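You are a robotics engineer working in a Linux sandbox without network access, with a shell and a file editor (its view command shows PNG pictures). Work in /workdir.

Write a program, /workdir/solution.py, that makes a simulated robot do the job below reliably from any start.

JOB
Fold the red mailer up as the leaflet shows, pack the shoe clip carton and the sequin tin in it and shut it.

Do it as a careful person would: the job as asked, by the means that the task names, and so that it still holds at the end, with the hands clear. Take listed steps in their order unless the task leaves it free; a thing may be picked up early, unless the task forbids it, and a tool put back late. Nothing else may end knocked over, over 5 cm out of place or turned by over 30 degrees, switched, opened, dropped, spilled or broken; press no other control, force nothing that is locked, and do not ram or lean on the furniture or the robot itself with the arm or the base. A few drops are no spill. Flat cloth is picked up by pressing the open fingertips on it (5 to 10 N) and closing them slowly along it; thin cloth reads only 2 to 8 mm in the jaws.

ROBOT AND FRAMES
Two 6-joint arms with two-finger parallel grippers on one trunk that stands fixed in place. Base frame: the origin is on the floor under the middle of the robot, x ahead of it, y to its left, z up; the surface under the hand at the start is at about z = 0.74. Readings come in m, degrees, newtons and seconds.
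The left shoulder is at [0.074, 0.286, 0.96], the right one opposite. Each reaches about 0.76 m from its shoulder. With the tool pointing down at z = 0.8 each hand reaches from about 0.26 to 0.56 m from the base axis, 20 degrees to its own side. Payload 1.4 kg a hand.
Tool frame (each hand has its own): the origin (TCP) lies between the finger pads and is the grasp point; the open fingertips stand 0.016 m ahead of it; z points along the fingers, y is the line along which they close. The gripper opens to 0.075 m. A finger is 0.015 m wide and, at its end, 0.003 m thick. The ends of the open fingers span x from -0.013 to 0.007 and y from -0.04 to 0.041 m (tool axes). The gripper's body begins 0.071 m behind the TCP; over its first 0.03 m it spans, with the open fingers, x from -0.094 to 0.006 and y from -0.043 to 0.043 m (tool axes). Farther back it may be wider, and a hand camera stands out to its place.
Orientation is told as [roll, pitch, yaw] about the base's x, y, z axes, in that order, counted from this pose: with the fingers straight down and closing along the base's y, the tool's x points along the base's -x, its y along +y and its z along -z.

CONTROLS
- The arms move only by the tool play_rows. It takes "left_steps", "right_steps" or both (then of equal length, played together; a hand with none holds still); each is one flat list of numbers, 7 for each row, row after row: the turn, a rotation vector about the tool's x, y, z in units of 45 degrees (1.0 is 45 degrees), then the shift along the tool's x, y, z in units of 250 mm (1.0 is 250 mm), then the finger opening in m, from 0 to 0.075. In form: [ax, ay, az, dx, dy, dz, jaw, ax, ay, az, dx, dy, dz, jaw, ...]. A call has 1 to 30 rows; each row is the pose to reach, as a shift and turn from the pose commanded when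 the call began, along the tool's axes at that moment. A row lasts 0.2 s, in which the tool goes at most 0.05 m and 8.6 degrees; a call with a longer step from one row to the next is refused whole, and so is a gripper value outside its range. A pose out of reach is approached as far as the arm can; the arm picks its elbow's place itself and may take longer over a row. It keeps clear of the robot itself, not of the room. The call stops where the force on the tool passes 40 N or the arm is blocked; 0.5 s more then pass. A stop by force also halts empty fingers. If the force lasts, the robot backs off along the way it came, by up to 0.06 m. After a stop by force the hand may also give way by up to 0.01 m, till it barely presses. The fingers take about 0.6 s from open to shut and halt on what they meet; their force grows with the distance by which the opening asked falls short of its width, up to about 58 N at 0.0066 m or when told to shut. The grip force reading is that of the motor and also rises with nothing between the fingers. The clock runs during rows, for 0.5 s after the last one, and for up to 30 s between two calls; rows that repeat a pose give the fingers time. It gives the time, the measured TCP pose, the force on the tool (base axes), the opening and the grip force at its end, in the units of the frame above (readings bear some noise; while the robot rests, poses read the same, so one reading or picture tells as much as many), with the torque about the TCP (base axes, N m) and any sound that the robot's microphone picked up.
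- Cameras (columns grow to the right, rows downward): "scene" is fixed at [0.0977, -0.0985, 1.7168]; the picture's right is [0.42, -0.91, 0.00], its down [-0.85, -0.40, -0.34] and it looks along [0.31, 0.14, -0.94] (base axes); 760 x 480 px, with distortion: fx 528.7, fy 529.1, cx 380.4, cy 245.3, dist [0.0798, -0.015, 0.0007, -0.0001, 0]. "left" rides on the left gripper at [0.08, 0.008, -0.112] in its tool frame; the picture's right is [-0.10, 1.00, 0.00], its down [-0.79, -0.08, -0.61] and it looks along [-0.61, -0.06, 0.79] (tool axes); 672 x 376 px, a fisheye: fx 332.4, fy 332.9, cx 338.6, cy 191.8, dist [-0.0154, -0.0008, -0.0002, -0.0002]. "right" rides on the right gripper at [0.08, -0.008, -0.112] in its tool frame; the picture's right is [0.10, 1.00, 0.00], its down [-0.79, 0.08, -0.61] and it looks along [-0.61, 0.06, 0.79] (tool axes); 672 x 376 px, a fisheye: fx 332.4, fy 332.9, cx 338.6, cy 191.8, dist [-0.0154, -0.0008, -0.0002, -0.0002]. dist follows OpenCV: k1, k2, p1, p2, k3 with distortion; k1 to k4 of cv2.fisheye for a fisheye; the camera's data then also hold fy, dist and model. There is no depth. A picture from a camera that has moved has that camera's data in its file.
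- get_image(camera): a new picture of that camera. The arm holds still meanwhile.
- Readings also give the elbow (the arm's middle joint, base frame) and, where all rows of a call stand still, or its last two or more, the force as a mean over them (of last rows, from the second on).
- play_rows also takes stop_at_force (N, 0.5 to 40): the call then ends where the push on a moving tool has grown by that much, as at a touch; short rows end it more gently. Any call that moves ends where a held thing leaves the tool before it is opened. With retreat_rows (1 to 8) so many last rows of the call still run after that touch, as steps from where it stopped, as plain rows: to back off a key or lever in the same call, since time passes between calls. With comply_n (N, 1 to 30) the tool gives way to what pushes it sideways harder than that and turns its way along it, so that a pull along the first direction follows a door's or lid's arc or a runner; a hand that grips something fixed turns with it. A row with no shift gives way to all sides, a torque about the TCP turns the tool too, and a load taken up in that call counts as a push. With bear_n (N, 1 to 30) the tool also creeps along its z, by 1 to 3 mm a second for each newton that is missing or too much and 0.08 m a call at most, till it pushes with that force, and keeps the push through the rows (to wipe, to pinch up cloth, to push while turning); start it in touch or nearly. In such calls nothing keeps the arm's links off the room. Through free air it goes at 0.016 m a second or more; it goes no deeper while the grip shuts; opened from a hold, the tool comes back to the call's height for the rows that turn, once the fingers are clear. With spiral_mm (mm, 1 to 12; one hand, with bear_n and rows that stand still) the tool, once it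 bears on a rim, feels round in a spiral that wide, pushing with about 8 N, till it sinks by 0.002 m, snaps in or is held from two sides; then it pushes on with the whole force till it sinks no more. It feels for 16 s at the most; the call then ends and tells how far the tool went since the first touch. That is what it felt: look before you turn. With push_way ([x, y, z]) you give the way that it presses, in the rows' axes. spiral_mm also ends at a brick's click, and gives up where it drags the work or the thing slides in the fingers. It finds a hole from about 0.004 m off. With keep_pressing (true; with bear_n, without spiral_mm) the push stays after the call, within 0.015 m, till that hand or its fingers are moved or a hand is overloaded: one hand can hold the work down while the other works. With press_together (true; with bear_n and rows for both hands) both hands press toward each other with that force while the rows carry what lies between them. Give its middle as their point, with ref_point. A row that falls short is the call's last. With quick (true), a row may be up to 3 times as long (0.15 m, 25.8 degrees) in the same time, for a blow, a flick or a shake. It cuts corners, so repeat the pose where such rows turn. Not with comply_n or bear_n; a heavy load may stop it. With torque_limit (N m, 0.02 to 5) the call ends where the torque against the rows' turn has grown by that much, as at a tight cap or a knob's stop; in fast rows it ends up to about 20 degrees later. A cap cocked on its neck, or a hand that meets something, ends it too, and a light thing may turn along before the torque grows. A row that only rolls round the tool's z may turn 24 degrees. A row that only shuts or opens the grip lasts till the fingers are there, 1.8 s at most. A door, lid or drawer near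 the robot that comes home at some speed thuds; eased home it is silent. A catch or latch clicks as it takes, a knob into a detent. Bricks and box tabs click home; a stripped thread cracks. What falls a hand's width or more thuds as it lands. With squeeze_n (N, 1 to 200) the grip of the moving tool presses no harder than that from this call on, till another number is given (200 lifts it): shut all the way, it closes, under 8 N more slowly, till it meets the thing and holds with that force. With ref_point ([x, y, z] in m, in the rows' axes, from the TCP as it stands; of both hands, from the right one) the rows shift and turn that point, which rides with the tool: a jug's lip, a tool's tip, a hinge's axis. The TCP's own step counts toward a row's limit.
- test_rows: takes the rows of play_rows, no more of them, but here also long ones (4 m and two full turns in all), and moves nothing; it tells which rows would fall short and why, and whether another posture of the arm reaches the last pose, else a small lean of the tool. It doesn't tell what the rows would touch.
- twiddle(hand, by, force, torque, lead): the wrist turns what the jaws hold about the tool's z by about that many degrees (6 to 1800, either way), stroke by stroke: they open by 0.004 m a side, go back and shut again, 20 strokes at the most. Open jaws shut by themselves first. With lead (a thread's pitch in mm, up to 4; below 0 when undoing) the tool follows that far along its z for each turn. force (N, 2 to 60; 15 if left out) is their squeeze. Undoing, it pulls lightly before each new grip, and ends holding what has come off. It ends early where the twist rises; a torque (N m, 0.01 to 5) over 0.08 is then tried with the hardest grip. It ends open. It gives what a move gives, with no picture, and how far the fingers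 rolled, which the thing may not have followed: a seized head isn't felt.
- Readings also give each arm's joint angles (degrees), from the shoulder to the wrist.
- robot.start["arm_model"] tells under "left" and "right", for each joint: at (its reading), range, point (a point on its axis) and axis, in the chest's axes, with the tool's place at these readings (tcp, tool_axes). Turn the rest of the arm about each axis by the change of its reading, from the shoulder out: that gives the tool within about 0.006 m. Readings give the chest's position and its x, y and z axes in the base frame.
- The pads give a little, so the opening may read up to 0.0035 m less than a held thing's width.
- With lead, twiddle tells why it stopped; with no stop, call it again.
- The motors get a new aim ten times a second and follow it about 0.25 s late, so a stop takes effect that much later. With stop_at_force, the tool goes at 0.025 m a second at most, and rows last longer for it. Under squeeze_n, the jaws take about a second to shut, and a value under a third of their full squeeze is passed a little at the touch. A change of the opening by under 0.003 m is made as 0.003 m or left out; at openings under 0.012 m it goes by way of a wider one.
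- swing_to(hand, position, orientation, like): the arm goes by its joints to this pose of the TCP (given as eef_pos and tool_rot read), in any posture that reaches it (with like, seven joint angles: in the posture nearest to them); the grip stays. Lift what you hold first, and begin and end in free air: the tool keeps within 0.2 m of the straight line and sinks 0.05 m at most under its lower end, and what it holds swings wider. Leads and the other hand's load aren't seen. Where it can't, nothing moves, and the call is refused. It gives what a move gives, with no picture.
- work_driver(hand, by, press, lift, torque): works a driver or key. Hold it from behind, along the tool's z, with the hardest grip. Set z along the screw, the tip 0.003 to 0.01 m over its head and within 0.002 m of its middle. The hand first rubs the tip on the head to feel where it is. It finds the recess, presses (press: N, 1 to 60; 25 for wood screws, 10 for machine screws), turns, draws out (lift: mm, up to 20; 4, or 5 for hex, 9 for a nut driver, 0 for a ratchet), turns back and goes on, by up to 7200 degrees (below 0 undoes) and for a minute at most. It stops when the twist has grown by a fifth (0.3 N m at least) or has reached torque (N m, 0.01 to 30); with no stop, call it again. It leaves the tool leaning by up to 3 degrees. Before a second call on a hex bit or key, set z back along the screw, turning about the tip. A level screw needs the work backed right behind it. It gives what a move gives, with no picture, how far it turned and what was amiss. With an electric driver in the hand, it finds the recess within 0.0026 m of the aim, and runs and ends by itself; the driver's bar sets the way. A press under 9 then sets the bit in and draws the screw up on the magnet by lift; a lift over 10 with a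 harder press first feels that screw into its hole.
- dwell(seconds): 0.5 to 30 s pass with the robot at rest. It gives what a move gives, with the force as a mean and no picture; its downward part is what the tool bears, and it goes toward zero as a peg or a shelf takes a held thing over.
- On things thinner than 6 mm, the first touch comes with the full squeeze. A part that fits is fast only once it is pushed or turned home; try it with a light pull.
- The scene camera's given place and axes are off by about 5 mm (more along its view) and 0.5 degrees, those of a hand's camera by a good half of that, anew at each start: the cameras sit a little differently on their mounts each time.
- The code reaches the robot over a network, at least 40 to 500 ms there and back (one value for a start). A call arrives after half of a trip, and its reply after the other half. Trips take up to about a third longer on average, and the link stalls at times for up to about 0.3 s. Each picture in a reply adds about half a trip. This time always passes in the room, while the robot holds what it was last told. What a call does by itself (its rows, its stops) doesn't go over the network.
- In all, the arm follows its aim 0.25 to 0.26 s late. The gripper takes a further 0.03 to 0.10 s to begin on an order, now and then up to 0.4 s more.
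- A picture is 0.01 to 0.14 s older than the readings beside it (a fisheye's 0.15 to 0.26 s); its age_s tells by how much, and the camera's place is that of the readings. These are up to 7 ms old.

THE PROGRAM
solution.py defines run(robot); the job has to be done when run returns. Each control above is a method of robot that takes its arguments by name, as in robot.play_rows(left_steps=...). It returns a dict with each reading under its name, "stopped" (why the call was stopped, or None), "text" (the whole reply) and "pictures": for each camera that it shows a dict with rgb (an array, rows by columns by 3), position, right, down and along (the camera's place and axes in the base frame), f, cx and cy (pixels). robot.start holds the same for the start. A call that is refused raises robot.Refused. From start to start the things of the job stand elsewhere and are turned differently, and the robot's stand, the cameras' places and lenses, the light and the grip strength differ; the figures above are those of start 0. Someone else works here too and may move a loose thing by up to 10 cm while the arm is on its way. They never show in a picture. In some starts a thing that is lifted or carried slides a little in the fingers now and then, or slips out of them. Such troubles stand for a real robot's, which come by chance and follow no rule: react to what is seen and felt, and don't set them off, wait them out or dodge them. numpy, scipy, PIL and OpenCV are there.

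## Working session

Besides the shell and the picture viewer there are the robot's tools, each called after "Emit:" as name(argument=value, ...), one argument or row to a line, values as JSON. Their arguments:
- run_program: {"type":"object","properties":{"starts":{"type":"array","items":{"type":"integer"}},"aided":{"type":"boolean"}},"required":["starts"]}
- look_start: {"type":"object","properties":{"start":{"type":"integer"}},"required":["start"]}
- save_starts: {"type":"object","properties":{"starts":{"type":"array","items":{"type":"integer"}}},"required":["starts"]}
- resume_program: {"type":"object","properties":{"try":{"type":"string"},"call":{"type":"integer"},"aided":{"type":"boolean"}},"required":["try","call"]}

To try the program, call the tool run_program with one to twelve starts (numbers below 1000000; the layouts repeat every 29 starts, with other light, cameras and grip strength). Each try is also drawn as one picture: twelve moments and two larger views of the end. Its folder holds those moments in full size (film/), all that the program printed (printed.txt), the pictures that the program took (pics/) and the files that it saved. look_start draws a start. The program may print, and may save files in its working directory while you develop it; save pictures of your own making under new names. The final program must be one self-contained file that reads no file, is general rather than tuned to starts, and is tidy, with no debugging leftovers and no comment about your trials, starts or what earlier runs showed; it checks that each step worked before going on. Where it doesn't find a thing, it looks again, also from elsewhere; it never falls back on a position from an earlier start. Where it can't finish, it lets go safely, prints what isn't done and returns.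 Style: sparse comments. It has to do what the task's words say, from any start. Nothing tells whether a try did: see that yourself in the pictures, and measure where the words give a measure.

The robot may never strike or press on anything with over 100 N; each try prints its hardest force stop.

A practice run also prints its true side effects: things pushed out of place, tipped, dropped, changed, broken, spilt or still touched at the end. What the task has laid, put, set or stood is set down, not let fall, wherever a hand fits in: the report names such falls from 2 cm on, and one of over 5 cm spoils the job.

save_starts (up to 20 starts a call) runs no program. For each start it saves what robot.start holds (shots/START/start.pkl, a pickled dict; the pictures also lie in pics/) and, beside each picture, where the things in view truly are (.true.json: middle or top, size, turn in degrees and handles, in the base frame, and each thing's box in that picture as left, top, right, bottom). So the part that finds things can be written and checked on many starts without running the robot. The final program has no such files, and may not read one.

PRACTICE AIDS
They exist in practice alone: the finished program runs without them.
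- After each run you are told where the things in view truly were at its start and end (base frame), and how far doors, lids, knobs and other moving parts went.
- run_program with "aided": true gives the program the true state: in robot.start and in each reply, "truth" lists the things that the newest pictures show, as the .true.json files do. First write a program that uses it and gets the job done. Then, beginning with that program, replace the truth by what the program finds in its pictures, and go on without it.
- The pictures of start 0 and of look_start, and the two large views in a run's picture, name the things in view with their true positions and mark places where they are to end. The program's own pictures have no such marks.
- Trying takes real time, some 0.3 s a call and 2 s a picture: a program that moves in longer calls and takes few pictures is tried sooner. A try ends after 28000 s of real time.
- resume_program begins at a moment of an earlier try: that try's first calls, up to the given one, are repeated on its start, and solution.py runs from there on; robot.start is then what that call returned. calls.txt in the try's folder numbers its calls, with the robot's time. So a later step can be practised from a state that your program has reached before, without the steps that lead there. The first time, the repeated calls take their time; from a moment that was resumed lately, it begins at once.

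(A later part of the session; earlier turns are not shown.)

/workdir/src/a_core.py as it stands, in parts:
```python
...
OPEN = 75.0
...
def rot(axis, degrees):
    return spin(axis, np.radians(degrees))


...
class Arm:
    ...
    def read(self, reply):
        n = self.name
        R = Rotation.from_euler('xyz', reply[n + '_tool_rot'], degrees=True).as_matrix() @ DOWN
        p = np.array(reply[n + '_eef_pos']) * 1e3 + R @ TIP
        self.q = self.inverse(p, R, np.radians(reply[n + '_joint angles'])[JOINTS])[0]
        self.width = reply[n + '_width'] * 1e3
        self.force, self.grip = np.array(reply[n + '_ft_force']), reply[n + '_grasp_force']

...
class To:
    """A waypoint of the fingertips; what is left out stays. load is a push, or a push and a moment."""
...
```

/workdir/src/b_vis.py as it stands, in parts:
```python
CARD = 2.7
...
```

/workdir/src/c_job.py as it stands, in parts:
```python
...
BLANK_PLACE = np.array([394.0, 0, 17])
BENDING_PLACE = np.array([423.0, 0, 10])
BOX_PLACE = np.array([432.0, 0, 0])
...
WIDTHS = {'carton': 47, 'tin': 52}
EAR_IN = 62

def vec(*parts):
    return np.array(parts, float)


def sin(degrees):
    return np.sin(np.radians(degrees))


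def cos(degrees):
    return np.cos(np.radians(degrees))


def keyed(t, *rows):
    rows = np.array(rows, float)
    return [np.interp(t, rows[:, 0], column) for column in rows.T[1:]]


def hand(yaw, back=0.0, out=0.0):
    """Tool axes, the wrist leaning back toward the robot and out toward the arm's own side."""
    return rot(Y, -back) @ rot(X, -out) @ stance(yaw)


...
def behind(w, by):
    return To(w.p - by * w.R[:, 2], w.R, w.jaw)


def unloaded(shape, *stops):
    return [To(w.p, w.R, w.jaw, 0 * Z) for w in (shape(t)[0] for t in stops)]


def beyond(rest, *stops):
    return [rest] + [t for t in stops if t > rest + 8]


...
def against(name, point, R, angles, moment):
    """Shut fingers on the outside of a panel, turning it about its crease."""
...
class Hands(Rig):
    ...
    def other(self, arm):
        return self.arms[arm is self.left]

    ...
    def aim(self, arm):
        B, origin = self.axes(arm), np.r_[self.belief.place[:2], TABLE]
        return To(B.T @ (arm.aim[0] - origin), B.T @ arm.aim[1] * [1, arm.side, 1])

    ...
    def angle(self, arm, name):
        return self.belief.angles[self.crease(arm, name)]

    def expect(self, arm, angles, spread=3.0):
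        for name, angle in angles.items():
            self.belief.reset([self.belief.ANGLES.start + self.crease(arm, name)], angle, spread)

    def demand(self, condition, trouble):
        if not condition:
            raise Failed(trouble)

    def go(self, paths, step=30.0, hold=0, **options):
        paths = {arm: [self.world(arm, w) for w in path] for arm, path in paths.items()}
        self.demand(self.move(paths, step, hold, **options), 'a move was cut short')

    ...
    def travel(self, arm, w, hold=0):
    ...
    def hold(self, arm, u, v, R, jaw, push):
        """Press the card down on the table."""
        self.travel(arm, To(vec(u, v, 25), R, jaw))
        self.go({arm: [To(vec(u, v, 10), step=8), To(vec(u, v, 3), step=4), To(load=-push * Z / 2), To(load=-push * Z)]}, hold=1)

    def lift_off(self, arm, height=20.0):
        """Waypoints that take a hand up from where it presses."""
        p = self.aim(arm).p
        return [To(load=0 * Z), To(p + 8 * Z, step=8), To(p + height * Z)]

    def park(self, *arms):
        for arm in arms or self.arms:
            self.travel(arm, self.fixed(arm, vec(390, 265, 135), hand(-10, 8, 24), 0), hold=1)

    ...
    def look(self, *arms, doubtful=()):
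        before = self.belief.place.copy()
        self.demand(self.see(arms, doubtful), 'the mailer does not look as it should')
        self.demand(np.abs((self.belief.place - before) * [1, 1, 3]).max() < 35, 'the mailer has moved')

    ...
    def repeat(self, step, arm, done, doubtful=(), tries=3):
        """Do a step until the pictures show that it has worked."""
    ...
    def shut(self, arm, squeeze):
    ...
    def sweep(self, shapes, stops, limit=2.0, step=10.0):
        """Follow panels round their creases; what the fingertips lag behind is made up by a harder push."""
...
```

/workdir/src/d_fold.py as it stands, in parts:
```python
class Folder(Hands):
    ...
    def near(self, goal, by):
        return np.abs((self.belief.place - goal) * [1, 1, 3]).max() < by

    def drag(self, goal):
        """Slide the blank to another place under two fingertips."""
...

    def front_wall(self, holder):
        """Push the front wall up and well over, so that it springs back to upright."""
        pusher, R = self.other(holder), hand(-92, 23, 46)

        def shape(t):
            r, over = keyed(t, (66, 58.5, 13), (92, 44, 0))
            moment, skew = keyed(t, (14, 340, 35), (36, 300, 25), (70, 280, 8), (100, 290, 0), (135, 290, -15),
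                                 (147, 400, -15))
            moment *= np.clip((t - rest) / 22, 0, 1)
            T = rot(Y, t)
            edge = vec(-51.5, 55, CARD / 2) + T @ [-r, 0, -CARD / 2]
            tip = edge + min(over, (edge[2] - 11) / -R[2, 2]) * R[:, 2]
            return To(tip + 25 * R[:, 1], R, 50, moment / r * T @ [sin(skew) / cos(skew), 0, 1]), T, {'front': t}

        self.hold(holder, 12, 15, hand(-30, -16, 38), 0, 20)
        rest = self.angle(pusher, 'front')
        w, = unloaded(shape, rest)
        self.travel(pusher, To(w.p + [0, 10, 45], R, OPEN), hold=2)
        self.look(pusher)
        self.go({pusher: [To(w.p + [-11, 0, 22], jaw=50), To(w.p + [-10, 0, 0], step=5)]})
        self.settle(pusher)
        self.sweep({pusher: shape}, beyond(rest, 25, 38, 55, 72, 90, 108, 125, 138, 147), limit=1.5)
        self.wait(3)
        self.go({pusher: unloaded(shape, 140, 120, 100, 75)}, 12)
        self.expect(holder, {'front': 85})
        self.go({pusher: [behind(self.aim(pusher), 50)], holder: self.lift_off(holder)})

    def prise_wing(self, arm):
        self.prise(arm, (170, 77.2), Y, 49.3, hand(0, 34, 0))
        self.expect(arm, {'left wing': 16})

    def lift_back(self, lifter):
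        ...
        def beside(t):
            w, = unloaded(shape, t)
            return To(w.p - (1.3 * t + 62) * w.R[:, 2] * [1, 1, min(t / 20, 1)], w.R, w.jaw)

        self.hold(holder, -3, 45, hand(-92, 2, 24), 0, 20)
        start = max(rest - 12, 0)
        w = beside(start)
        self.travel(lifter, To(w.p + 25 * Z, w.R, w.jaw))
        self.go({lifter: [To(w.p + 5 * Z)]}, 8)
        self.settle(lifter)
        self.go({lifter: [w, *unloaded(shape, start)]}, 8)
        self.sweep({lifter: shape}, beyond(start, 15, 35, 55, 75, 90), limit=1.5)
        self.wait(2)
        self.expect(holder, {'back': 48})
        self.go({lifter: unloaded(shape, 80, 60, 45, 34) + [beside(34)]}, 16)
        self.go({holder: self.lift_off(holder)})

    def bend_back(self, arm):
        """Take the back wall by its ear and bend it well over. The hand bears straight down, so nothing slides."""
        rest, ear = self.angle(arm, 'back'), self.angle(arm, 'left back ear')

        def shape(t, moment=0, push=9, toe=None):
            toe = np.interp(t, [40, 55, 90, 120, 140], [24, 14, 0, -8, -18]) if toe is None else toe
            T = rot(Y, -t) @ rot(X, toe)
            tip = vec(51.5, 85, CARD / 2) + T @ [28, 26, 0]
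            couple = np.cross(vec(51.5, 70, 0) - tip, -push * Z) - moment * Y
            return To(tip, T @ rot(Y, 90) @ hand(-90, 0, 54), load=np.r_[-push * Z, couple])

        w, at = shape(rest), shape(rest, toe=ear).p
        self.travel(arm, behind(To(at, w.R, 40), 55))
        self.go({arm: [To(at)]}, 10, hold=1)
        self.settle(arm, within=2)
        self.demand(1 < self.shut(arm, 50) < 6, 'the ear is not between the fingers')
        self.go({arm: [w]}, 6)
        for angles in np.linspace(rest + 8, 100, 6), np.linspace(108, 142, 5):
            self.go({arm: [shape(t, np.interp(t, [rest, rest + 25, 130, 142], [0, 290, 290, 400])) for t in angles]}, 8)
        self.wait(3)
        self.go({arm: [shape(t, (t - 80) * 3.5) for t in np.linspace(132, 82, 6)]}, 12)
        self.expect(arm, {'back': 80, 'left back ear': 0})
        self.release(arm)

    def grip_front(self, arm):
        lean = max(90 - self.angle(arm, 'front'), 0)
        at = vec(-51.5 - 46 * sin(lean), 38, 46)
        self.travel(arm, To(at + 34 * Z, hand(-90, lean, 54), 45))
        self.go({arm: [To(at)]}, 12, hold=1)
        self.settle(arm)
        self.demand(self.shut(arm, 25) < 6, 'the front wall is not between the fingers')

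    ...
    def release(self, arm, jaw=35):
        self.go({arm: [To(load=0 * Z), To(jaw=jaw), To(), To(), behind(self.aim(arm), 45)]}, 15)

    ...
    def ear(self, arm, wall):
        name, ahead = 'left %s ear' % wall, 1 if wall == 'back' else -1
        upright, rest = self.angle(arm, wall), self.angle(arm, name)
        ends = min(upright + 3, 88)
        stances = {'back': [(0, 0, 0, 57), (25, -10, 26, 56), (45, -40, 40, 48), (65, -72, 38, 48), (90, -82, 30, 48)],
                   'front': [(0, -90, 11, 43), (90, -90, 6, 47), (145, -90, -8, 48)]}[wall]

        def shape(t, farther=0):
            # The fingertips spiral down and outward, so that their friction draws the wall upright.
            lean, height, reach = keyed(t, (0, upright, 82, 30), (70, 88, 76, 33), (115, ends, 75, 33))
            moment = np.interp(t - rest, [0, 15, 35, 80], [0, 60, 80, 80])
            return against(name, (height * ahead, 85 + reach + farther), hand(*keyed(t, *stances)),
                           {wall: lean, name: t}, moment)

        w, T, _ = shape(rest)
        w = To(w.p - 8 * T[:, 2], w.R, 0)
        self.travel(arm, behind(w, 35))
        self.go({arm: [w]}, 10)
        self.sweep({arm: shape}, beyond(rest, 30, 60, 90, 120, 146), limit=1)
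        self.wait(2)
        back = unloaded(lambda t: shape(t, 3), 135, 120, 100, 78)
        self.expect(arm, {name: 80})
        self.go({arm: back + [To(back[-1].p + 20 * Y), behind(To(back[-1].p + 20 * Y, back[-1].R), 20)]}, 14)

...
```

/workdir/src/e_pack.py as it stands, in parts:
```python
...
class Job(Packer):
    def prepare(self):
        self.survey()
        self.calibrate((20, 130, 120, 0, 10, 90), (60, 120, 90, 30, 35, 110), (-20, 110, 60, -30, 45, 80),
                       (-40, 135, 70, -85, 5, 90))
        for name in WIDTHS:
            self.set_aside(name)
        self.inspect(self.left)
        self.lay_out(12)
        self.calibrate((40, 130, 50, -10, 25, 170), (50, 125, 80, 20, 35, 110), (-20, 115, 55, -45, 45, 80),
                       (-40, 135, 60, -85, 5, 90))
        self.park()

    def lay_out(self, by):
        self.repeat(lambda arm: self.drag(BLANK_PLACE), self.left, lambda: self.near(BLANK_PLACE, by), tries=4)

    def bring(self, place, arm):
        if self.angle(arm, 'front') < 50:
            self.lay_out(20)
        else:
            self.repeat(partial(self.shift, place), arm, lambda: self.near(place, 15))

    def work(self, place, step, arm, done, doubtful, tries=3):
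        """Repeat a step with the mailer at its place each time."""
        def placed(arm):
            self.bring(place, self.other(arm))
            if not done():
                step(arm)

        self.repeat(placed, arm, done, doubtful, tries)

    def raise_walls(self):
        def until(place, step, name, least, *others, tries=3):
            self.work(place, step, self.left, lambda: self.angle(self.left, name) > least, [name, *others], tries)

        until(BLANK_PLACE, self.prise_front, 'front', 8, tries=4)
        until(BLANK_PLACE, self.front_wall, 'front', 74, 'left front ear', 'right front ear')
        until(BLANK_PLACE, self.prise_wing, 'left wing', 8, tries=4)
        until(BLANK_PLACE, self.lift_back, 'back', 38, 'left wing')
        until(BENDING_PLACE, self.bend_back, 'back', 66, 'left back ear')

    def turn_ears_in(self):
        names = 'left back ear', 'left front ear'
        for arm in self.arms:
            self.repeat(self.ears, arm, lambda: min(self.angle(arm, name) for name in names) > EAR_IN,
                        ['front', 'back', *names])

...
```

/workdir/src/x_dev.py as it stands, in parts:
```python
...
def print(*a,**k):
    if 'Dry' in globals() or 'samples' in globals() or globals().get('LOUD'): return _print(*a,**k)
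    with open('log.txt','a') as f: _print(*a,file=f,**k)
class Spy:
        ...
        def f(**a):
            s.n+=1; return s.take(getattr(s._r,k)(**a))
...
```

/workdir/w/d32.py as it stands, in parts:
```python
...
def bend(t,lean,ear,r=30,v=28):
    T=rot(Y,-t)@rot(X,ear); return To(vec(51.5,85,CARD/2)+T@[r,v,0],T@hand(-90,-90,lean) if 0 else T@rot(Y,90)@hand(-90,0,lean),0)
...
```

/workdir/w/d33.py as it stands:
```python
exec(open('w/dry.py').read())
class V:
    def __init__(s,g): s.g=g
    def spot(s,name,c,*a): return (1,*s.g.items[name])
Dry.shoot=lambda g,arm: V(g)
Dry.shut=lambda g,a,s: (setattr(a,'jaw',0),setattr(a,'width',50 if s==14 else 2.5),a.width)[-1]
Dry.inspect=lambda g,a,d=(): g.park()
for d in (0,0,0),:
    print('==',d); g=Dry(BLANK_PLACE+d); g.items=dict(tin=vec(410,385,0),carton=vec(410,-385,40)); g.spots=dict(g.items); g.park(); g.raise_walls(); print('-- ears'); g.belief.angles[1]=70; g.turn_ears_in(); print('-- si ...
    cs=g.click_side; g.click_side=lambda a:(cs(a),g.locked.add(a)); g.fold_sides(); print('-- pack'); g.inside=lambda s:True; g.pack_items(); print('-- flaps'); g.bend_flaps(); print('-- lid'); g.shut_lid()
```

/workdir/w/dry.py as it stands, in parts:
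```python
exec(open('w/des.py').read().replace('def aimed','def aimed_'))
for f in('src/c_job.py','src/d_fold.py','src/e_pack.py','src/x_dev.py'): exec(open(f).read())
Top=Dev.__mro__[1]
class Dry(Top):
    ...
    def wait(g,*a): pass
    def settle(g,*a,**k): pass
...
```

```bash
cd /workdir && sed -n 100,434p src/b_vis.py
```

```text
        wooden = (image[..., 0] > 1.25 * image[..., 2]) & (image[..., 0] > 70)
        self.evidence = np.where(self.redness > 0.6, 1, np.where(wooden, -1, -0.3)).astype(np.float32)

    def camera(self, errors):
        if self.arm:
            return self.arm.camera(*self.arm.pose(self.q, errors), errors)
        return self.given[0] + errors[:3], exp(errors[3:]) @ self.given[1]

    def lens(self, q):
        d = self.data
        k = d['dist']
        if d['model'] == 'fisheye':
            r = np.hypot(q[..., 0], q[..., 1]) + 1e-12
            t = np.arctan2(r, q[..., 2])
            t2 = t * t
            s = t * (1 + t2 * (k[0] + t2 * (k[1] + t2 * (k[2] + t2 * k[3])))) / r
            x, y = q[..., 0] * s, q[..., 1] * s
        else:
            z = np.maximum(q[..., 2], 1.0)
            a, b = q[..., 0] / z, q[..., 1] / z
            r2 = np.minimum(a * a + b * b, 2.0)
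            s = 1 + r2 * (k[0] + r2 * (k[1] + r2 * k[4]))
            x = a * s + 2 * k[2] * a * b + k[3] * (r2 + 2 * a * a)
            y = b * s + k[2] * (r2 + 2 * b * b) + 2 * k[3] * a * b
        return np.stack([d['f'] * x + d['cx'], d['fy'] * y + d['cy']], -1)

    def project(self, points):
        return self.lens((points - self.c) @ self.C)

    def apexes(self, errors):
        c, C = self.arm.camera(np.zeros(3), np.eye(3), errors)
        return self.lens((self.APEX - c) @ C)

    def fingertips(self):
        """Pixels of the two open fingertips, or None."""
        if not self.arm or self.width < OPEN - 1:
            return None
        found = []
        for x, y in np.round(self.apexes(np.zeros(23))).astype(int):
            patch = cv2.resize(self.rgb[y - 28:y + 32, x - 28:x + 28].max(2).astype(np.float32),
                               None, fx=4, fy=4, interpolation=cv2.INTER_CUBIC)
            dark, light = np.percentile(patch[-40:], 8), np.percentile(patch[:60], 25)
            labels = cv2.connectedComponents((patch < (dark + light) / 2).astype(np.uint8))[1]
            ys, xs = np.nonzero(labels == np.bincount(labels[-1], minlength=2)[1:].argmax() + 1)
            if light - dark < 40 or not len(ys):
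                return None
            span = xs[ys == ys.min() + 8]
            if ys.min() < 4 or not 0 < len(span) < 50:
                return None
            found.append([x - 28.5 + (span.mean() + 0.5) / 4, y - 28.5 + ys.min() / 4])
        return np.array(found)

    def screen(self, arms):
        """Mark the pixels that the robot's own parts cover."""
        self.covered = np.zeros(self.light.shape, np.uint8)
        ball = np.array([(x, y, z) for x in (-30, 30) for y in (-30, 30) for z in (-30, 30)])
        for arm in arms:
            p, R = arm.pose()
            hulls = hand_hulls(p, R, arm.width, arm.side)
            joints = arm.forward(arm.q)[3]
            if arm is self.arm:
                hulls = hulls[:1] + hulls[3:]
            else:
                hulls += [np.r_[a + ball, b + ball] for a, b in zip(joints[1:5], joints[2:])]
            for hull in hulls:
                hull = ((hull[:, None] + hull) / 2).reshape(-1, 3)
                hull = hull[(hull - self.c) @ self.C[:, 2] > 10]
                if len(hull):
                    cv2.fillConvexPoly(self.covered, cv2.convexHull(self.project(hull).astype(np.int32)), 1)
        self.covered = cv2.dilate(self.covered, np.ones((9, 9), np.uint8)).astype(np.float32)
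        self.evidence *= 1 - self.covered

    def overlap(self, poses):
        """How many square millimetres of the mailer's outline fall on red, less those that do not."""
        contours = [PANELS[name].contour @ R.T + t for name, (R, t) in poses.items()]
        pixels = (8 * self.project(np.concatenate(contours))).astype(np.int32)
        mask = np.zeros(self.light.shape, np.uint8)
        for polygon in np.split(pixels, np.cumsum([len(c) for c in contours])[:-1]):
            cv2.fillPoly(mask, [polygon], 1, shift=3)
        return cv2.mean(self.evidence, mask)[0] * cv2.countNonZero(mask) * self.grain ** 2

    def support(self, poses, names):
        """How many millimetres of these panels' edges are found, less some for those that are not."""
        _, uv, n, _, clear = self.edges(poses, names)
        found = self.contrast(uv, n, clear, np.arange(-2.5, 3)).max(1, initial=0)
        return 4 * ((np.minimum(2 * found, 1) - 0.4) * np.where(clear, 1, 0.4)).sum()

    def spot(self, name, centre, span, floor=0.0):
        """The best match (score, x, y, yaw) for the carton or the tin within span of a place."""
        steps = np.arange(-span - 80, span + 81, 2.0)
        x, y = np.meshgrid(centre[0] + steps, centre[1] + steps, indexing='ij')
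        uv = self.project(np.dstack([x, y, 0 * x + TABLE + floor + (9 if name == 'tin' else 14)])).astype(np.float32)
        r, g, b = np.moveaxis(cv2.remap(self.colour, uv, None, cv2.INTER_LINEAR), -1, 0)
        seen = (cv2.remap(self.covered, uv, None, cv2.INTER_LINEAR, borderValue=1) == 0) & (np.maximum(r, b) > 3.4)
        wood = seen & (r - b > 0.2) & (r - g < 0.45)
        if wood.sum() < 300:
            return 0, *centre[:2], 0
        warm, gold = r - b - np.median((r - b)[wood]), g - b - np.median((g - b)[wood])
        pale, blue, yellow = (np.clip(f, 0, 1).astype(np.float32) * seen
                              for f in (-warm / 0.2 - 0.3, -warm / 0.3 - 2, gold / 0.25 - 1))
        u, v = np.mgrid[-76:77:2, -76:77:2]

        def mean(image, region):
            return cv2.matchTemplate(image, (region / region.sum()).astype(np.float32), cv2.TM_CCORR)

        def match(yaw):
            a, c = np.tensordot(rot(Z, -yaw)[:2, :2], [u, v], 1)
            if name == 'tin':
                out = np.hypot(a, c) - 27
                score = mean(blue, out < 0) - mean(pale, (out > 9) & (out < 25))
            else:
                out = np.maximum(abs(a) - 47.5, abs(c) - 24)
                score = mean(pale - blue, (out < 0) & (c > -10)) * mean(yellow, (out < 0) & (c < -10)).clip(0)
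                score = np.sqrt(score.clip(0)) - 0.6 * mean(pale + yellow, (out > 0) & (out < 16))
            i, j = np.add(np.unravel_index(score.argmax(), score.shape), 38)
            return score.max(), x[i, j], y[i, j], yaw

        if name == 'tin':
            return match(0)
        rough = max(map(match, range(0, 360, 15)))[3]
        return max(map(match, rough + np.arange(-10, 11, 2.5)))

    def edges(self, poses, names):
        """The visible edge points of the red faces, with their pixels and outward pixel normals."""
        P, N, T, owner, cut, edge_on = [], [], [], [], [], []
        for name in names:
            panel, (R, t) = PANELS[name], poses[name]
            facing = (self.c - t - R @ panel.outline.mean(0)) @ R[:, 2]
            P.append((panel.rim + np.sign(facing) * CARD / 2 * Z) @ R.T + t)
            N.append(panel.rim_normals @ R.T)
            T.append(np.cross(R[:, 2], N[-1]))
            owner += [list(PANELS).index(name)] * len(panel.rim)
            cut.append(panel.cut)
            edge_on += [abs(facing) < 8] * len(panel.rim)
        P, N, T, cut, owner = *map(np.concatenate, (P, N, T, cut)), np.array(owner)
        uv = self.project(P)
        n = (self.project(P + T) - uv)[:, ::-1] * [1, -1]
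        n /= np.linalg.norm(n, axis=1)[:, None] + 1e-9
        n *= np.sign(((self.project(P + N) - uv) * n).sum(1))[:, None]
        ray = P - self.c
        far = np.linalg.norm(ray, axis=1)
        across = np.cross(T, ray / far[:, None])
        across *= np.sign((across * N).sum(1))[:, None]
        hidden = self.depth(P - across, poses) < far - 3
        backed = np.isfinite(self.depth(P + 2.5 * across, poses))
        pale = cut & (-(N * ray).sum(1) / far * CARD * self.data['f'] / far > 1.5)
        pixel = np.clip(uv.round().astype(int), 0, np.array(self.light.shape[::-1]) - 1)
        ok = ~hidden & (np.abs(pixel - uv).max(1) < 1) & (self.covered[pixel[:, 1], pixel[:, 0]] == 0)
        ok &= (ray @ self.C[:, 2] > 0) & ~np.array(edge_on)
        return P[ok], uv[ok], n[ok], owner[ok], (pale | ~backed)[ok]

    def depth(self, points, poses):
        """How far the rays through these points run till they meet the mailer."""
        rays = points - self.c
        rays /= np.linalg.norm(rays, axis=1)[:, None]
        nearest = np.full(len(rays), np.inf)
        for name, panel in PANELS.items():
            R, t = poses[name]
            eye, ways = (self.c - t) @ R, rays @ R
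            far = (np.sign(eye[2]) * CARD / 2 - eye[2]) / (ways[:, 2] + 1e-12)
            spot = eye + far[:, None] * ways
            inside = (spot @ panel.normals.T < (panel.outline * panel.normals).sum(1) + 0.3).all(1) & (far > 0)
            nearest = np.where(inside, np.minimum(nearest, far), nearest)
        return nearest

    def contrast(self, uv, n, clear, s):
        """How much each place along the normals looks like the edge of a red face."""
        def sample(image, shift):
            at = uv[:, None] + (s + shift)[..., None] * n[:, None]
            return map_coordinates(image, at[..., ::-1].transpose(2, 0, 1), order=1, cval=np.nan)

        inside, outside = sample(self.redness, -1.2), sample(self.redness, 1.2)
        step = np.abs(sample(self.light, -1.2) - sample(self.light, 1.2))
        score = np.maximum(inside - outside, 0) + ~clear[:, None] * np.minimum(1.5 * step, 0.6) * inside * outside
        return np.nan_to_num(score * (sample(self.covered, 0) == 0))


class Belief:
    """One Kalman filter for the arms' and cameras' errors, the mailer's place and its creases."""
    SCENE, PLACE, ANGLES = slice(46, 52), slice(52, 55), slice(55, 55 + len(CREASES))
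    LOCAL = np.array([0.7, 0.7, 0.5, 0.14, 0.14, 0.14])

    def __init__(self, arms):
        self.arms = arms
        spread = np.r_[0.5, 1.2, 0.7, 4, 2.5, 2.5, 20, 15, 15, 0.7, 1, 3, 3, 3, 0.35, 0.35, 0.35, self.LOCAL]
        self.P = np.diag(np.r_[spread, spread, 5, 5, 7, 0.5, 0.5, 0.5, 10, 10, 3, np.full(len(CREASES), 0.3)] ** 2)
        self.x = np.zeros(len(self.P))
        for arm in arms:
            part = self.part(arm)
            arm.errors = self.x[part]
            H = self.slopes(lambda e: arm.pose(np.radians([25, 35, 90, 55, 85, 0]), e)[0], arm.errors)
            gain = self.P[part, part] @ H.T
            self.P[part, part] -= gain @ np.linalg.solve(H @ gain + 8 ** 2 * np.eye(3), gain.T)
        self.place, self.angles = self.x[self.PLACE], self.x[self.ANGLES]
        self.place[0] = 400

    def part(self, arm):
        return slice(0, 23) if arm is self.arms[0] else slice(23, 46) if arm else self.SCENE

    @staticmethod
    def slopes(function, x):
        zero = function(x)
        return np.array([(function(x + d) - zero) * 100 for d in np.eye(len(x)) / 100]).T

    def reset(self, index, value, spread):
        self.P[index, :] = self.P[:, index] = 0
        index = np.arange(len(self.x))[index]
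        self.x[index], self.P[index, index] = value, np.square(spread)

    def sensitivity(self, view, poses, P, uv, n, owner):
        """How far each edge pixel moves along its normal with each number of the state."""
        g = np.array([((view.project(P + d) - uv) * n).sum(1) * 10 for d in np.eye(3) / 10]).T
        part = self.part(view.arm)

        def camera(e):
            c, C = view.camera(e)
            return np.r_[c, np.radians(log(C @ view.C.T))]

        H = np.zeros((len(P), len(self.x)))
        H[:, part] = -np.c_[g, np.cross(P - view.c, g)] @ self.slopes(camera, self.x[part])
        H[:, self.PLACE] = np.c_[g[:, :2], np.radians(np.cross(P - poses['base'][1], g)[:, 2])]
        for i, name in enumerate(PANELS):
            own = owner == i
            while name != 'base' and own.any():
                panel, (R, t) = PANELS[name], poses[name]
                lever = np.cross(P[own] - t - R @ panel.pivot, g[own]) @ (R @ panel.axis)
                H[own, self.ANGLES.start + CREASES.index(name)] = np.radians(lever)
                name = panel.parent
        return H

    def prepare(self, view):
        view.c, view.C = view.camera(self.x[self.part(view.arm)])
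        view.screen(self.arms)
        view.grain = np.linalg.norm(view.c - [*self.place[:2], TABLE + 30]) / view.data['f']

    def search(self, views, doubtful=(), reach=16):
        """The place and the angles that best explain the red areas, from a wide search."""
        prior = np.r_[self.place, self.angles]
        for view in views:
            view.c, view.C = view.camera(self.x[self.part(view.arm)])

        def worth(x, names=()):
            poses = unfold(x[:3], x[3:])
            away = np.log1p(((x - prior) / 8) ** 2).sum()
            return sum(v.overlap(poses) + (8 * v.support(poses, names) if names else 0) for v in views) - 150 * away

        def climb(x, step):
            best = worth(x)
            while step > 0.9:
                trials = [x + np.r_[step * way, 0 * prior[3:]] for way in np.r_[STEPS, -STEPS]]
                values = [worth(trial) for trial in trials]
                if max(values) > best:
                    x, best = trials[np.argmax(values)], max(values)
                else:
                    step /= 2
            return x

        starts = [prior + np.r_[a * reach, b * reach, c * reach / 4, 0 * prior[3:]] for a, b, c in np.indices((3, 3, 3)).reshape(3, -1).T - 1]
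        x = max((climb(start, 16) for start in sorted(starts, key=worth)[-1 - reach // 30:]), key=worth)
        for span in 150, 25:
            for name in doubtful:
                i = 3 + CREASES.index(name)
                names = [name] + [n for n in CREASES if PANELS[n].parent == name]
                angles = x[i] + np.arange(-span, span + 1, 5 if span > 50 else 2.5)
                trials = [np.r_[x[:i], angle, x[i + 1:]] for angle in angles if -25 < angle < 125]
                x = max(trials + [x], key=lambda trial: worth(trial, names))
            x = climb(x, 4)
        return x

    def update(self, view, guess=None):
        """Fit the state to a picture. Returns the numbers of matched and of expected edge points."""
        part = self.part(view.arm)
        if view.arm:
            self.reset(slice(part.stop - 6, part.stop), 0, self.LOCAL)
        prior, firm = self.x.copy(), np.linalg.inv(self.P)
        base, pull = firm.copy(), np.zeros(len(prior))
        tips = view.fingertips()
        if tips is not None:
            H = np.zeros((4, len(prior)))
            H[:, part] = self.slopes(lambda e: view.apexes(e).ravel(), prior[part])
            base += H.T @ H
            pull = H.T @ (tips - view.apexes(prior[part])).ravel()
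        if guess is not None:
            self.place[:] = guess
        view.c, view.C = view.camera(self.x[part])
        for share in 1, 1, 0.6, 0.4, 0.25, 0.15, 0.08, 0.04, 0, 0:
            poses = unfold(self.place, self.angles)
            P, uv, n, owner, clear = view.edges(poses, PANELS)
            if len(P) < 10:
                self.x[:] = prior
                return 0, 0
            H = self.sensitivity(view, poses, P, uv, n, owner)
            width = np.minimum(2.5 * np.sqrt(((H @ self.P) * H).sum(1)), 45) * share + 3
            s = np.arange(-width.max() - 1, width.max() + 1.1, 0.5)
            score = view.contrast(uv, n, clear, s)
            k = (score * (1 - 0.4 * np.abs(s) / width[:, None]) * (np.abs(s) < width[:, None])).argmax(1)
            k, i = np.clip(k, 1, len(s) - 2), np.arange(len(k))
            a, b, c = score[i, k - 1], score[i, k], score[i, k + 1]
            d = s[k] + 0.5 * np.clip(0.5 * (a - c) / (a - 2 * b + c - 1e-9), -1, 1)
            trust = (b > 0.2) * np.where(clear, 1, 0.3) / 1.5 ** 2
            change, scale = np.zeros(len(prior)), width / 4
            for _ in range(6):
                w = trust / (1 + ((d - H @ change) / scale) ** 2) / np.maximum(1, scale / 2)
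                info = base + H.T @ (H * w[:, None])
                change = np.linalg.solve(info, H.T @ (w * d) + pull - base @ (self.x - prior))
            self.x += change
            view.c, view.C = view.camera(self.x[part])
        self.P = np.linalg.inv(info)
        good = (trust > 0) & (np.abs(d - H @ change) < 1.5)
        return (good & clear).sum(), clear.sum()

    def absorb(self, view):
        """Take in a picture of the mailer at rest, if it fits."""
        x, P = self.x.copy(), self.P.copy()
        matched, expected = self.update(view, self.search([view], reach=30)[:3])
        if matched < max(0.65 * expected, 40):
            self.x[:], self.P = x, P

    def fit(self, views, doubtful=()):
        """Fit the state to pictures, searching more widely while they disagree with it. Tells whether they agree."""
        x, P = self.x.copy(), self.P.copy()
        best = 0, x, P
        for reach in (16, 80) if doubtful else (0, 16, 80):
            found = self.search(views, doubtful, reach) if reach else x[self.PLACE.start:]
            self.reset(self.PLACE, found[:3], [4, 4, 1.5])
            self.reset(self.ANGLES, found[3:], [4 if name in doubtful else 2 for name in CREASES])
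            matched, expected = np.array([self.update(view) for view in views]).T
            share = matched.sum() / max(expected.sum(), 60)
            if share > best[0] and (matched > np.maximum(0.6 * expected, 30)).any():
                best = share, self.x.copy(), self.P
            self.x[:], self.P = x, P.copy()
            if best[0] > 0.8:
                break
        self.share, self.x[:], self.P = best
        return self.share > 0
```

```bash
cd /workdir && mkdir -p old/v5 && cp src/*.py old/v5/ && python - <<'E'
s=open('src/d_fold.py').read()
a=s.index("    def front_wall(self, holder):"); b=s.index("    def prise_wing")
s=s[:a]+'''    def lift_front(self, holder):
        """Get a finger under the front wall's edge and push the wall up."""
        pusher, R = self.other(holder), hand(-92, 23, 46)

        def shape(t):
            r, over = keyed(t, (66, 58.5, 13), (92, 44, 0))
            moment, skew = keyed(t, (14, 340, 35), (36, 300, 25), (70, 280, 8), (100, 280, 0))
            moment *= np.clip((t - rest) / 22, 0, 1)
            T = rot(Y, t)
            edge = vec(-51.5, 55, CARD / 2) + T @ [-r, 0, -CARD / 2]
            tip = edge + min(over, (edge[2] - 11) / -R[2, 2]) * R[:, 2]
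            return To(tip + 25 * R[:, 1], R, 50, moment / r * T @ [sin(skew) / cos(skew), 0, 1]), T, {'front': t}

        self.hold(holder, 12, 15, hand(-30, -16, 38), 0, 20)
        rest = self.angle(pusher, 'front')
        w, = unloaded(shape, rest)
        self.travel(pusher, To(w.p + [0, 10, 45], R, OPEN), hold=2)
        self.look(pusher)
        self.go({pusher: [To(w.p + [-11, 0, 22], jaw=50), To(w.p + [-10, 0, 0], step=5)]})
        self.settle(pusher)
        self.sweep({pusher: shape}, beyond(rest, 25, 38, 55, 72, 86, 98), limit=1.5)
        self.go({pusher: unloaded(shape, 90, 70, 45)}, 12)
        self.expect(holder, {'front': 52})
        self.go({pusher: [behind(self.aim(pusher), 50)], holder: self.lift_off(holder)})

'''+s[b:]
s=s.replace("beyond(start, 15, 35, 55, 75, 90), limit=1.5)","beyond(start, 15, 35, 55, 78), limit=1.5)")
s=s.replace("""        self.expect(holder, {'back': 48})
        self.go({lifter: unloaded(shape, 80, 60, 45, 34) + [beside(34)]}, 16)""","""        self.expect(holder, {'back': 38})
        self.go({lifter: unloaded(shape, 70, 55, 42, 30) + [beside(30)]}, 16)""")
a=s.index("    def bend_back(self, arm):"); b=s.index("    def grip_front")
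s=s[:a]+'''    def bend(self, wall, arm):
        """Take a wall by its ear and bend it well over. The hand bears straight down, so nothing slides."""
        name, (ahead, end) = 'left %s ear' % wall, (1, 142) if wall == 'back' else (-1, 150)
        rest, ear = self.angle(arm, wall), self.angle(arm, name)

        def shape(t, moment=0, push=9, toe=None):
            toe = np.interp(t, [40, 55, 90, 120, 140, 150], [24, 14, 0, -8, -18, -26]) if toe is None else toe
            T = rot(Y, -ahead * t) @ rot(X, toe)
            tip = vec(51.5 * ahead, 85, CARD / 2) + T @ [28 * ahead, 26, 0]
            couple = np.cross(vec(51.5 * ahead, 70, 0) - tip, -push * Z) - ahead * moment * Y
            return To(tip, T @ rot(Y, 90 * ahead) @ hand(-90, 0, 54), load=np.r_[-push * Z, couple])

        w, at = shape(rest), shape(rest, toe=ear).p
        self.travel(arm, behind(To(at, w.R, 40), 55))
        self.go({arm: [To(at)]}, 10, hold=1)
        self.settle(arm, within=2)
        self.demand(1 < self.shut(arm, 50) < 6, 'the ear is not between the fingers')
        self.go({arm: [w]}, 6)
        for angles in np.linspace(rest + 8, 100, 6), np.linspace(108, end, 5):
            self.go({arm: [shape(t, np.interp(t, [rest, rest + 25, 130, 142], [0, 290, 290, 400])) for t in angles]}, 8)
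        self.wait(3)
        self.go({arm: [shape(t, (t - end + 62) * 3.5) for t in np.linspace(end - 10, end - 60, 6)]}, 12)
        self.expect(arm, {wall: end - 64, name: 0, 'left wing': 1})
        self.release(arm)

'''+s[b:]
s=s.replace("""            # The fingertips spiral down and outward, so that their friction draws the wall upright.
            lean, height, reach = keyed(t, (0, upright, 82, 30), (70, 88, 76, 33), (115, ends, 75, 33))
            moment = np.interp(t - rest, [0, 15, 35, 80], [0, 60, 80, 80])
            return against(name, (height * ahead, 85 + reach + farther), hand(*keyed(t, *stances)),""","""            # A push near the bottom edge turns the ear and leaves its wall standing.
            lean, height = keyed(t, (0, upright, 67), (50, ends, 70), (100, upright, 72), (146, upright - 3, 70))
            moment = np.interp(t - rest, [0, 15, 35, 80], [0, 60, 80, 80])
            return against(name, (height * ahead, 120 + farther), hand(*keyed(t, *stances)),""")
s=s.replace("ends = min(upright + 3, 88)","ends = min(upright + 6, 88)")
open('src/d_fold.py','w').write(s)
s=open('src/e_pack.py').read()
a=s.index("    def raise_walls(self):"); b=s.index("    def turn_ears_in")
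s=s[:a]+'''    def raise_walls(self):
        def until(place, step, arm, name, least, *others, tries=3):
            self.work(place, step, arm, lambda: self.angle(arm, name) > least, [name, *others], tries)

        left, right = self.arms
        until(BLANK_PLACE, self.prise_front, left, 'front', 8, tries=4)
        until(BLANK_PLACE, self.lift_front, left, 'front', 40)
        until(BLANK_PLACE, partial(self.bend, 'front'), right, 'front', 74, 'left front ear', 'right front ear')
        until(BLANK_PLACE, self.prise_wing, left, 'left wing', 8, tries=4)
        until(BLANK_PLACE, self.lift_back, left, 'back', 31, 'left wing')
        until(BENDING_PLACE, partial(self.bend, 'back'), left, 'back', 66, 'left back ear', 'left wing')

'''+s[b:]
s=s.replace("if self.angle(arm, 'front') < 50:","if self.angle(arm, 'front') < 70:")
open('src/e_pack.py','w').write(s)
s=open('src/c_job.py').read()
s=s.replace("EAR_IN = 62","EAR_IN = 68")
open('src/c_job.py','w').write(s)
E
python w/d33.py 2>&1 | sed -n '1,/-- sides/p' | grep -v "^prise" | cut -c1-200
```

```text
== (0, 0, 0)
lift_front:89 r body5@[-94 49 43]
  sweep25 r fr4
  sweep38 r fr4
  sweep55 r fr5
  sweep72 r fr4
  sweep86 r fr4
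  sweep98 r fr7
lift_front:92 r tip-fr0@[-68 45 44]
bend:145 r J6(6)@[-76 137 48]
bend:148 r J3(6)@[-63 110 28] rfe3@[-66 110 26] tip-rfe0@[-66 110 26] MISS-10@[-63 110 28]
bend:150 r MISS-7@[-62 110 28] J3(6)@[-62 110 28] rfe6@[-62 110 28] tip-rfe3@[-62 110 28]
bend:150 r J12(4)@[-33 108 25] ext47@[-33 108 25]
release:172 r rfe2@[-52 111 29] tip-rfe0@[-52 111 29] J8(6)@[-51 147 56]
lift_back:124 l table5@[153 135 38] lw0@[169 79 38] tip-lw0@[169 79 38]
  sweep15 l lw0
  sweep35 l lw0
  sweep55 l lid1 lw0
  sweep78 l lid0 tu3 lw1
lift_back:128 l lw0@[100 48 97] tip-lid0@[114 46 91] lid7@[120 46 87] tip-lw0@[114 46 91]
carry:168 r fr0@[-55 38 47] tip-fr0@[-55 38 47]
carry:169 r fr0 tip-fr0
release:172 r fr0@[-55 38 46] tip-fr0@[-55 38 46]
bend:148 l lw0
bend:150 l lw0@[66 109 27]
release:172 l lbe2@[54 111 29] lw0@[54 111 29] tip-lbe0@[54 111 29]
-- ears
carry:168 r fr0@[-55 42 46] rfe7@[-55 42 46] tip-fr0@[-55 42 46]
carry:169 r fr0 tip-fr0
  sweep30 l table4
ear:201 l lbe0@[26 69 32] tip-lbe0@[23 83 34]
  sweep90 l lfe6
ear:201 l lfe0@[-23 62 24] tip-lfe0@[-18 71 24]
release:172 r fr1@[-55 38 46] tip-fr0@[-55 38 46]
carry:168 l fr0 tip-fr0
carry:169 l fr0 tip-fr0
ear:196 r rbe8@[77 120 7]
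  sweep30 r table4
ear:201 r rbe0@[33 60 31] tip-rbe0@[24 83 35]
  sweep90 r rfe7
ear:201 r rfe0@[-24 62 25] tip-rfe0@[-19 71 26]
release:172 l fr1@[-57 38 46] tip-fr0@[-57 38 46]
-- sides
```

```bash
cd /workdir && cat > w/d35.py <<'E'
exec(open('w/dry.py').read())
import io,contextlib
for place in (394,0,17),(394,0,0),(394,0,-12),(394,30,0):
  for arm in 'RL':
    for rest in 52,62:
      g=Dry(place,fr=rest); g.spots=dict(tin=vec(410,385,0),carton=vec(410,-385,40)); f=io.StringIO()
      with contextlib.redirect_stdout(f): g.park(); g.bend('front',getattr(g,arm))
      print(place,arm,rest,' | '.join(' '.join(w for w in l.split() if w.startswith(('J','MISS','body','ext','gap','TUB','table','defl'))) for l in f.getvalue().split('\n')).replace('[','').replace(']',''))
E
python w/d35.py
```

```text
(394, 0, 17) R 52 J6(6)@-76 | J3(6)@-63 MISS-10@-63 | MISS-7@-62 J3(6)@-62 | J12(4)@-33 ext47@-33 | J8(6)@-51 | 
(394, 0, 17) R 62 J6(6)@-70 | J3(6)@-60 MISS-4@-60 | MISS-2@-59 J3(6)@-59 | J12(4)@-33 ext47@-33 | J8(6)@-51 | 
(394, 0, 17) L 52  | J4(3)@-75 body-72@-75 | J1(3)@-63 body-73@-63 | J2(3)@-62 body-69@-62 | body-19@-52 J12(3)@-52 | J11(3)@-51 body-32@-51 | 
(394, 0, 17) L 62  | J3(3)@-69 body-67@-69 | J3(3) body-63 | J4(3)@-59 body-57@-59 | body-19@-52 J12(3)@-52 | J11(3)@-51 body-32@-51 | 
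(394, 0, 0) R 52  | J9(3)@-77 body-37@-77 | J10(3) body-25 | J12(3)@-62 body-17@-62 |  | 
(394, 0, 0) R 62  | body-11@-71 | body-4 | body5@-59 |  | 
(394, 0, 0) L 52  | J9(3)@-77 body-37@-77 | J10(3) body-25 | J12(3)@-62 body-17@-62 |  | 
(394, 0, 0) L 62  | body-11@-71 | body-4 | body5@-59 |  | 
(394, 0, -12) R 52  | J3(3)@-75 body-66@-75 | J2(3) body-64 | J3(3)@-62 body-59@-62 | body1@-52 | body-5@-51 | 
(394, 0, -12) R 62  | J3(3)@-70 body-64@-70 | J5(3) body-51 | J6(3)@-59 body-44@-59 | body1@-52 | body-5@-51 | 
(394, 0, -12) L 52 J6(6)@-77 body11@-69 | J3(6)@-63 | J5(6)@-62 |  | 
(394, 0, -12) L 62 J6(6)@-71 | J9(6) | J11(6)@-59 |  | 
(394, 30, 0) R 52  | J9(3)@-77 body-38@-77 | J12(3) body-22 | J14(3)@-62 body-15@-62 |  | 
(394, 30, 0) R 62  | body-14@-71 | body-4 | body5@-59 |  | 
(394, 30, 0) L 52  | J8(6)@-77 body-31@-74 | J10(3) body-24 | J12(3)@-62 body-15@-62 |  | 
(394, 30, 0) L 62 J13(6)@-71 body-5@-65 | body-1 | body10@-59 |  | 
```

```bash
cd /workdir && cat > w/d35.py <<'E'
exec(open('w/dry.py').read())
import io,contextlib
for place in (423,0,10),(432,0,5),(432,0,0),(440,0,5):
  for arm,wall,rests in ('R','front',(48,58)),('L','front',(48,58)),('L','back',(35,)):
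    for rest in rests:
      g=Dry(place,**(dict(fr=rest,ba=38,lw=17) if wall=='front' else dict(fr=86,ba=rest))); g.spots=dict(tin=vec(410,385,0),carton=vec(410,-385,40)); f=io.StringIO()
      with contextlib.redirect_stdout(f): g.park(); g.bend(wall,getattr(g,arm))
      print(place,arm,wall,rest,' | '.join(' '.join(w for w in l.split() if w.startswith(('J','MISS','body','ext','gap','TUB','table','defl','lid','ba','rw','W-','rbe'))) for l in f.getvalue().split('\n')).replace('[','').replace(']',''))
E
python w/d35.py
```

```text
(423, 0, 10) R front 48 J6(6)@-79 | J3(6)@-64 | J5(6)@-63 |  | 
(423, 0, 10) R front 58 J6(6)@-74 | J9(6) | J11(6)@-60 |  | 
(423, 0, 10) L front 48  | J4(3)@-79 body-59@-79 | J8(3) body-38 | J9(3)@-63 body-34@-63 |  | 
(423, 0, 10) L front 58  | J7(3)@-74 body-45@-74 | J11(3) body-26 | J12(3)@-60 body-18@-60 |  | 
(423, 0, 10) L back 35  |  |  |  | 
(432, 0, 5) R front 48 J6(6)@-80 | J12(6) |  |  | 
(432, 0, 5) R front 58 J9(6)@-74 |  |  |  | 
(432, 0, 5) L front 48  | J10(3)@-80 body-33@-80 | J13(3) body-14 | body-8@-63 |  | 
(432, 0, 5) L front 58  | body-13@-74 | body2 | body10@-60 |  | 
(432, 0, 5) L back 35  | J11(4)@87 ext12@87 | ext30 | ext43@67 |  | 
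(432, 0, 0) R front 48  | J14(6)@-80 body-6@-80 | body7 |  |  | 
(432, 0, 0) R front 58  |  |  | 
(432, 0, 0) L front 48  | J14(6)@-80 body-6@-80 | body7 |  |  | 
(432, 0, 0) L front 58  |  |  | 
(432, 0, 0) L back 35  |  | J7(4)@79 ext6@79 | J7(4) ext2 | ext16@67 | J14(6)@35 |  | 
(440, 0, 5) R front 48 J6(6)@-80 | J11(6) |  |  | 
(440, 0, 5) R front 58 J9(6)@-74 |  |  |  | 
(440, 0, 5) L front 48  | J12(3)@-80 body-25@-80 | body-6 | body-0@-63 |  | 
(440, 0, 5) L front 58  | body-4@-74 | body10 |  |  | 
(440, 0, 5) L back 35  | J9(4)@86 ext7@86 | ext22 | ext35@67 |  | 
```

```bash
cd /workdir && python - <<'E'
s=open('src/d_fold.py').read()
s=s.replace("(70, 280, 8), (100, 280, 0))","(70, 280, 8), (90, 280, -10), (108, 280, -20))")
s=s.replace("beyond(rest, 25, 38, 55, 72, 86, 98), limit=1.5)","beyond(rest, 25, 38, 55, 72, 90, 110), limit=1.5)")
s=s.replace("unloaded(shape, 90, 70, 45)}, 12)\n        self.expect(holder, {'front': 52})","unloaded(shape, 100, 80, 55)}, 12)\n        self.expect(holder, {'front': 62})")
open('src/d_fold.py','w').write(s)
s=open('src/e_pack.py').read()
s=s.replace("""        until(BLANK_PLACE, self.lift_front, left, 'front', 40)
        until(BLANK_PLACE, partial(self.bend, 'front'), right, 'front', 74, 'left front ear', 'right front ear')
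""","""        until(BLANK_PLACE, self.lift_front, left, 'front', 50)
""")
s=s.replace("""        until(BENDING_PLACE, partial(self.bend, 'back')""","""        until(FRONT_PLACE, partial(self.bend, 'front'), right, 'front', 78, 'left front ear', 'right front ear')
        until(BACK_PLACE, partial(self.bend, 'back')""")
a=s.index("    def lay_out(self, by):"); b=s.index("    def work(")
s=s[:a]+'''    def bring(self, place, arm):
        """Slide the mailer to a place, by the front wall once that stands."""
        step = partial(self.shift, place) if self.angle(arm, 'front') > 74 else lambda arm: self.drag(place)
        self.repeat(step, arm, lambda: self.near(place, 14), tries=4)

'''+s[b:]
s=s.replace("self.lay_out(12)","self.bring(BLANK_PLACE, self.left)")
open('src/e_pack.py','w').write(s)
s=open('src/c_job.py').read()
s=s.replace("BENDING_PLACE = np.array([423.0, 0, 10])","FRONT_PLACE = np.array([434.0, 0, 3])\nBACK_PLACE = np.array([421.0, 0, 11])")
open('src/c_job.py','w').write(s)
s=open('src/d_fold.py').read()
s=s.replace("""        self.expect(arm, {wall: end - 64, name: 0, 'left wing': 1})
""","""        self.expect(arm, {wall: end - 64, name: 0, **({'left wing': 1} if wall == 'back' else {})})
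""")
open('src/d_fold.py','w').write(s)
E
python w/d33.py 2>&1 | sed -n '1,/-- ears/p' | grep -v "^prise" | cut -c1-200
```

```text
== (0, 0, 0)
lift_front:89 r body5@[-94 49 43]
  sweep25 r fr4
  sweep38 r fr4
  sweep55 r fr5
  sweep72 r fr4
  sweep90 r fr5
lift_front:92 r tip-fr1@[-60 45 51]
lift_back:124 l table5@[153 135 38] lw0@[169 79 38] tip-lw0@[169 79 38]
  sweep15 l lw0
  sweep35 l lw0
  sweep55 l lid1 lw0
  sweep78 l lid0 tu3 lw1
lift_back:128 l lw0@[100 48 97] tip-lid0@[114 46 91] lid7@[120 46 87] tip-lw0@[114 46 91]
drag:60 l tip-lo0@[0 118 3]
drag:60 r tip-ro0@[0 118 3]
  sweep24 l lw6
  sweep48 l ba6 lbe0 lw0
  sweep48 l ba6 lbe0 lw0
  sweep48 l ba6 lbe0 lw0
drag:64 l ba6@[67 103 3] lbe0@[67 103 3] lw0@[67 103 3] tip-lbe0@[67 103 3]
drag:64 r tip-ro0@[10 126 3]
bend:148 r rfe2 tip-rfe0
bend:150 r rfe3@[-59 111 29] tip-rfe1@[-59 111 29]
release:172 r rfe2@[-51 111 29] tip-rfe0@[-51 111 29]
carry:168 r fr0@[-51 35 46] tip-fr0@[-51 35 46]
carry:169 r fr0 tip-fr0
release:172 r fr0@[-55 38 46] tip-fr0@[-55 38 46]
bend:148 l lw0
bend:150 l lw0@[66 109 27]
release:172 l lbe2@[54 111 29] lw0@[54 111 29] tip-lbe0@[54 111 29]
-- ears
```

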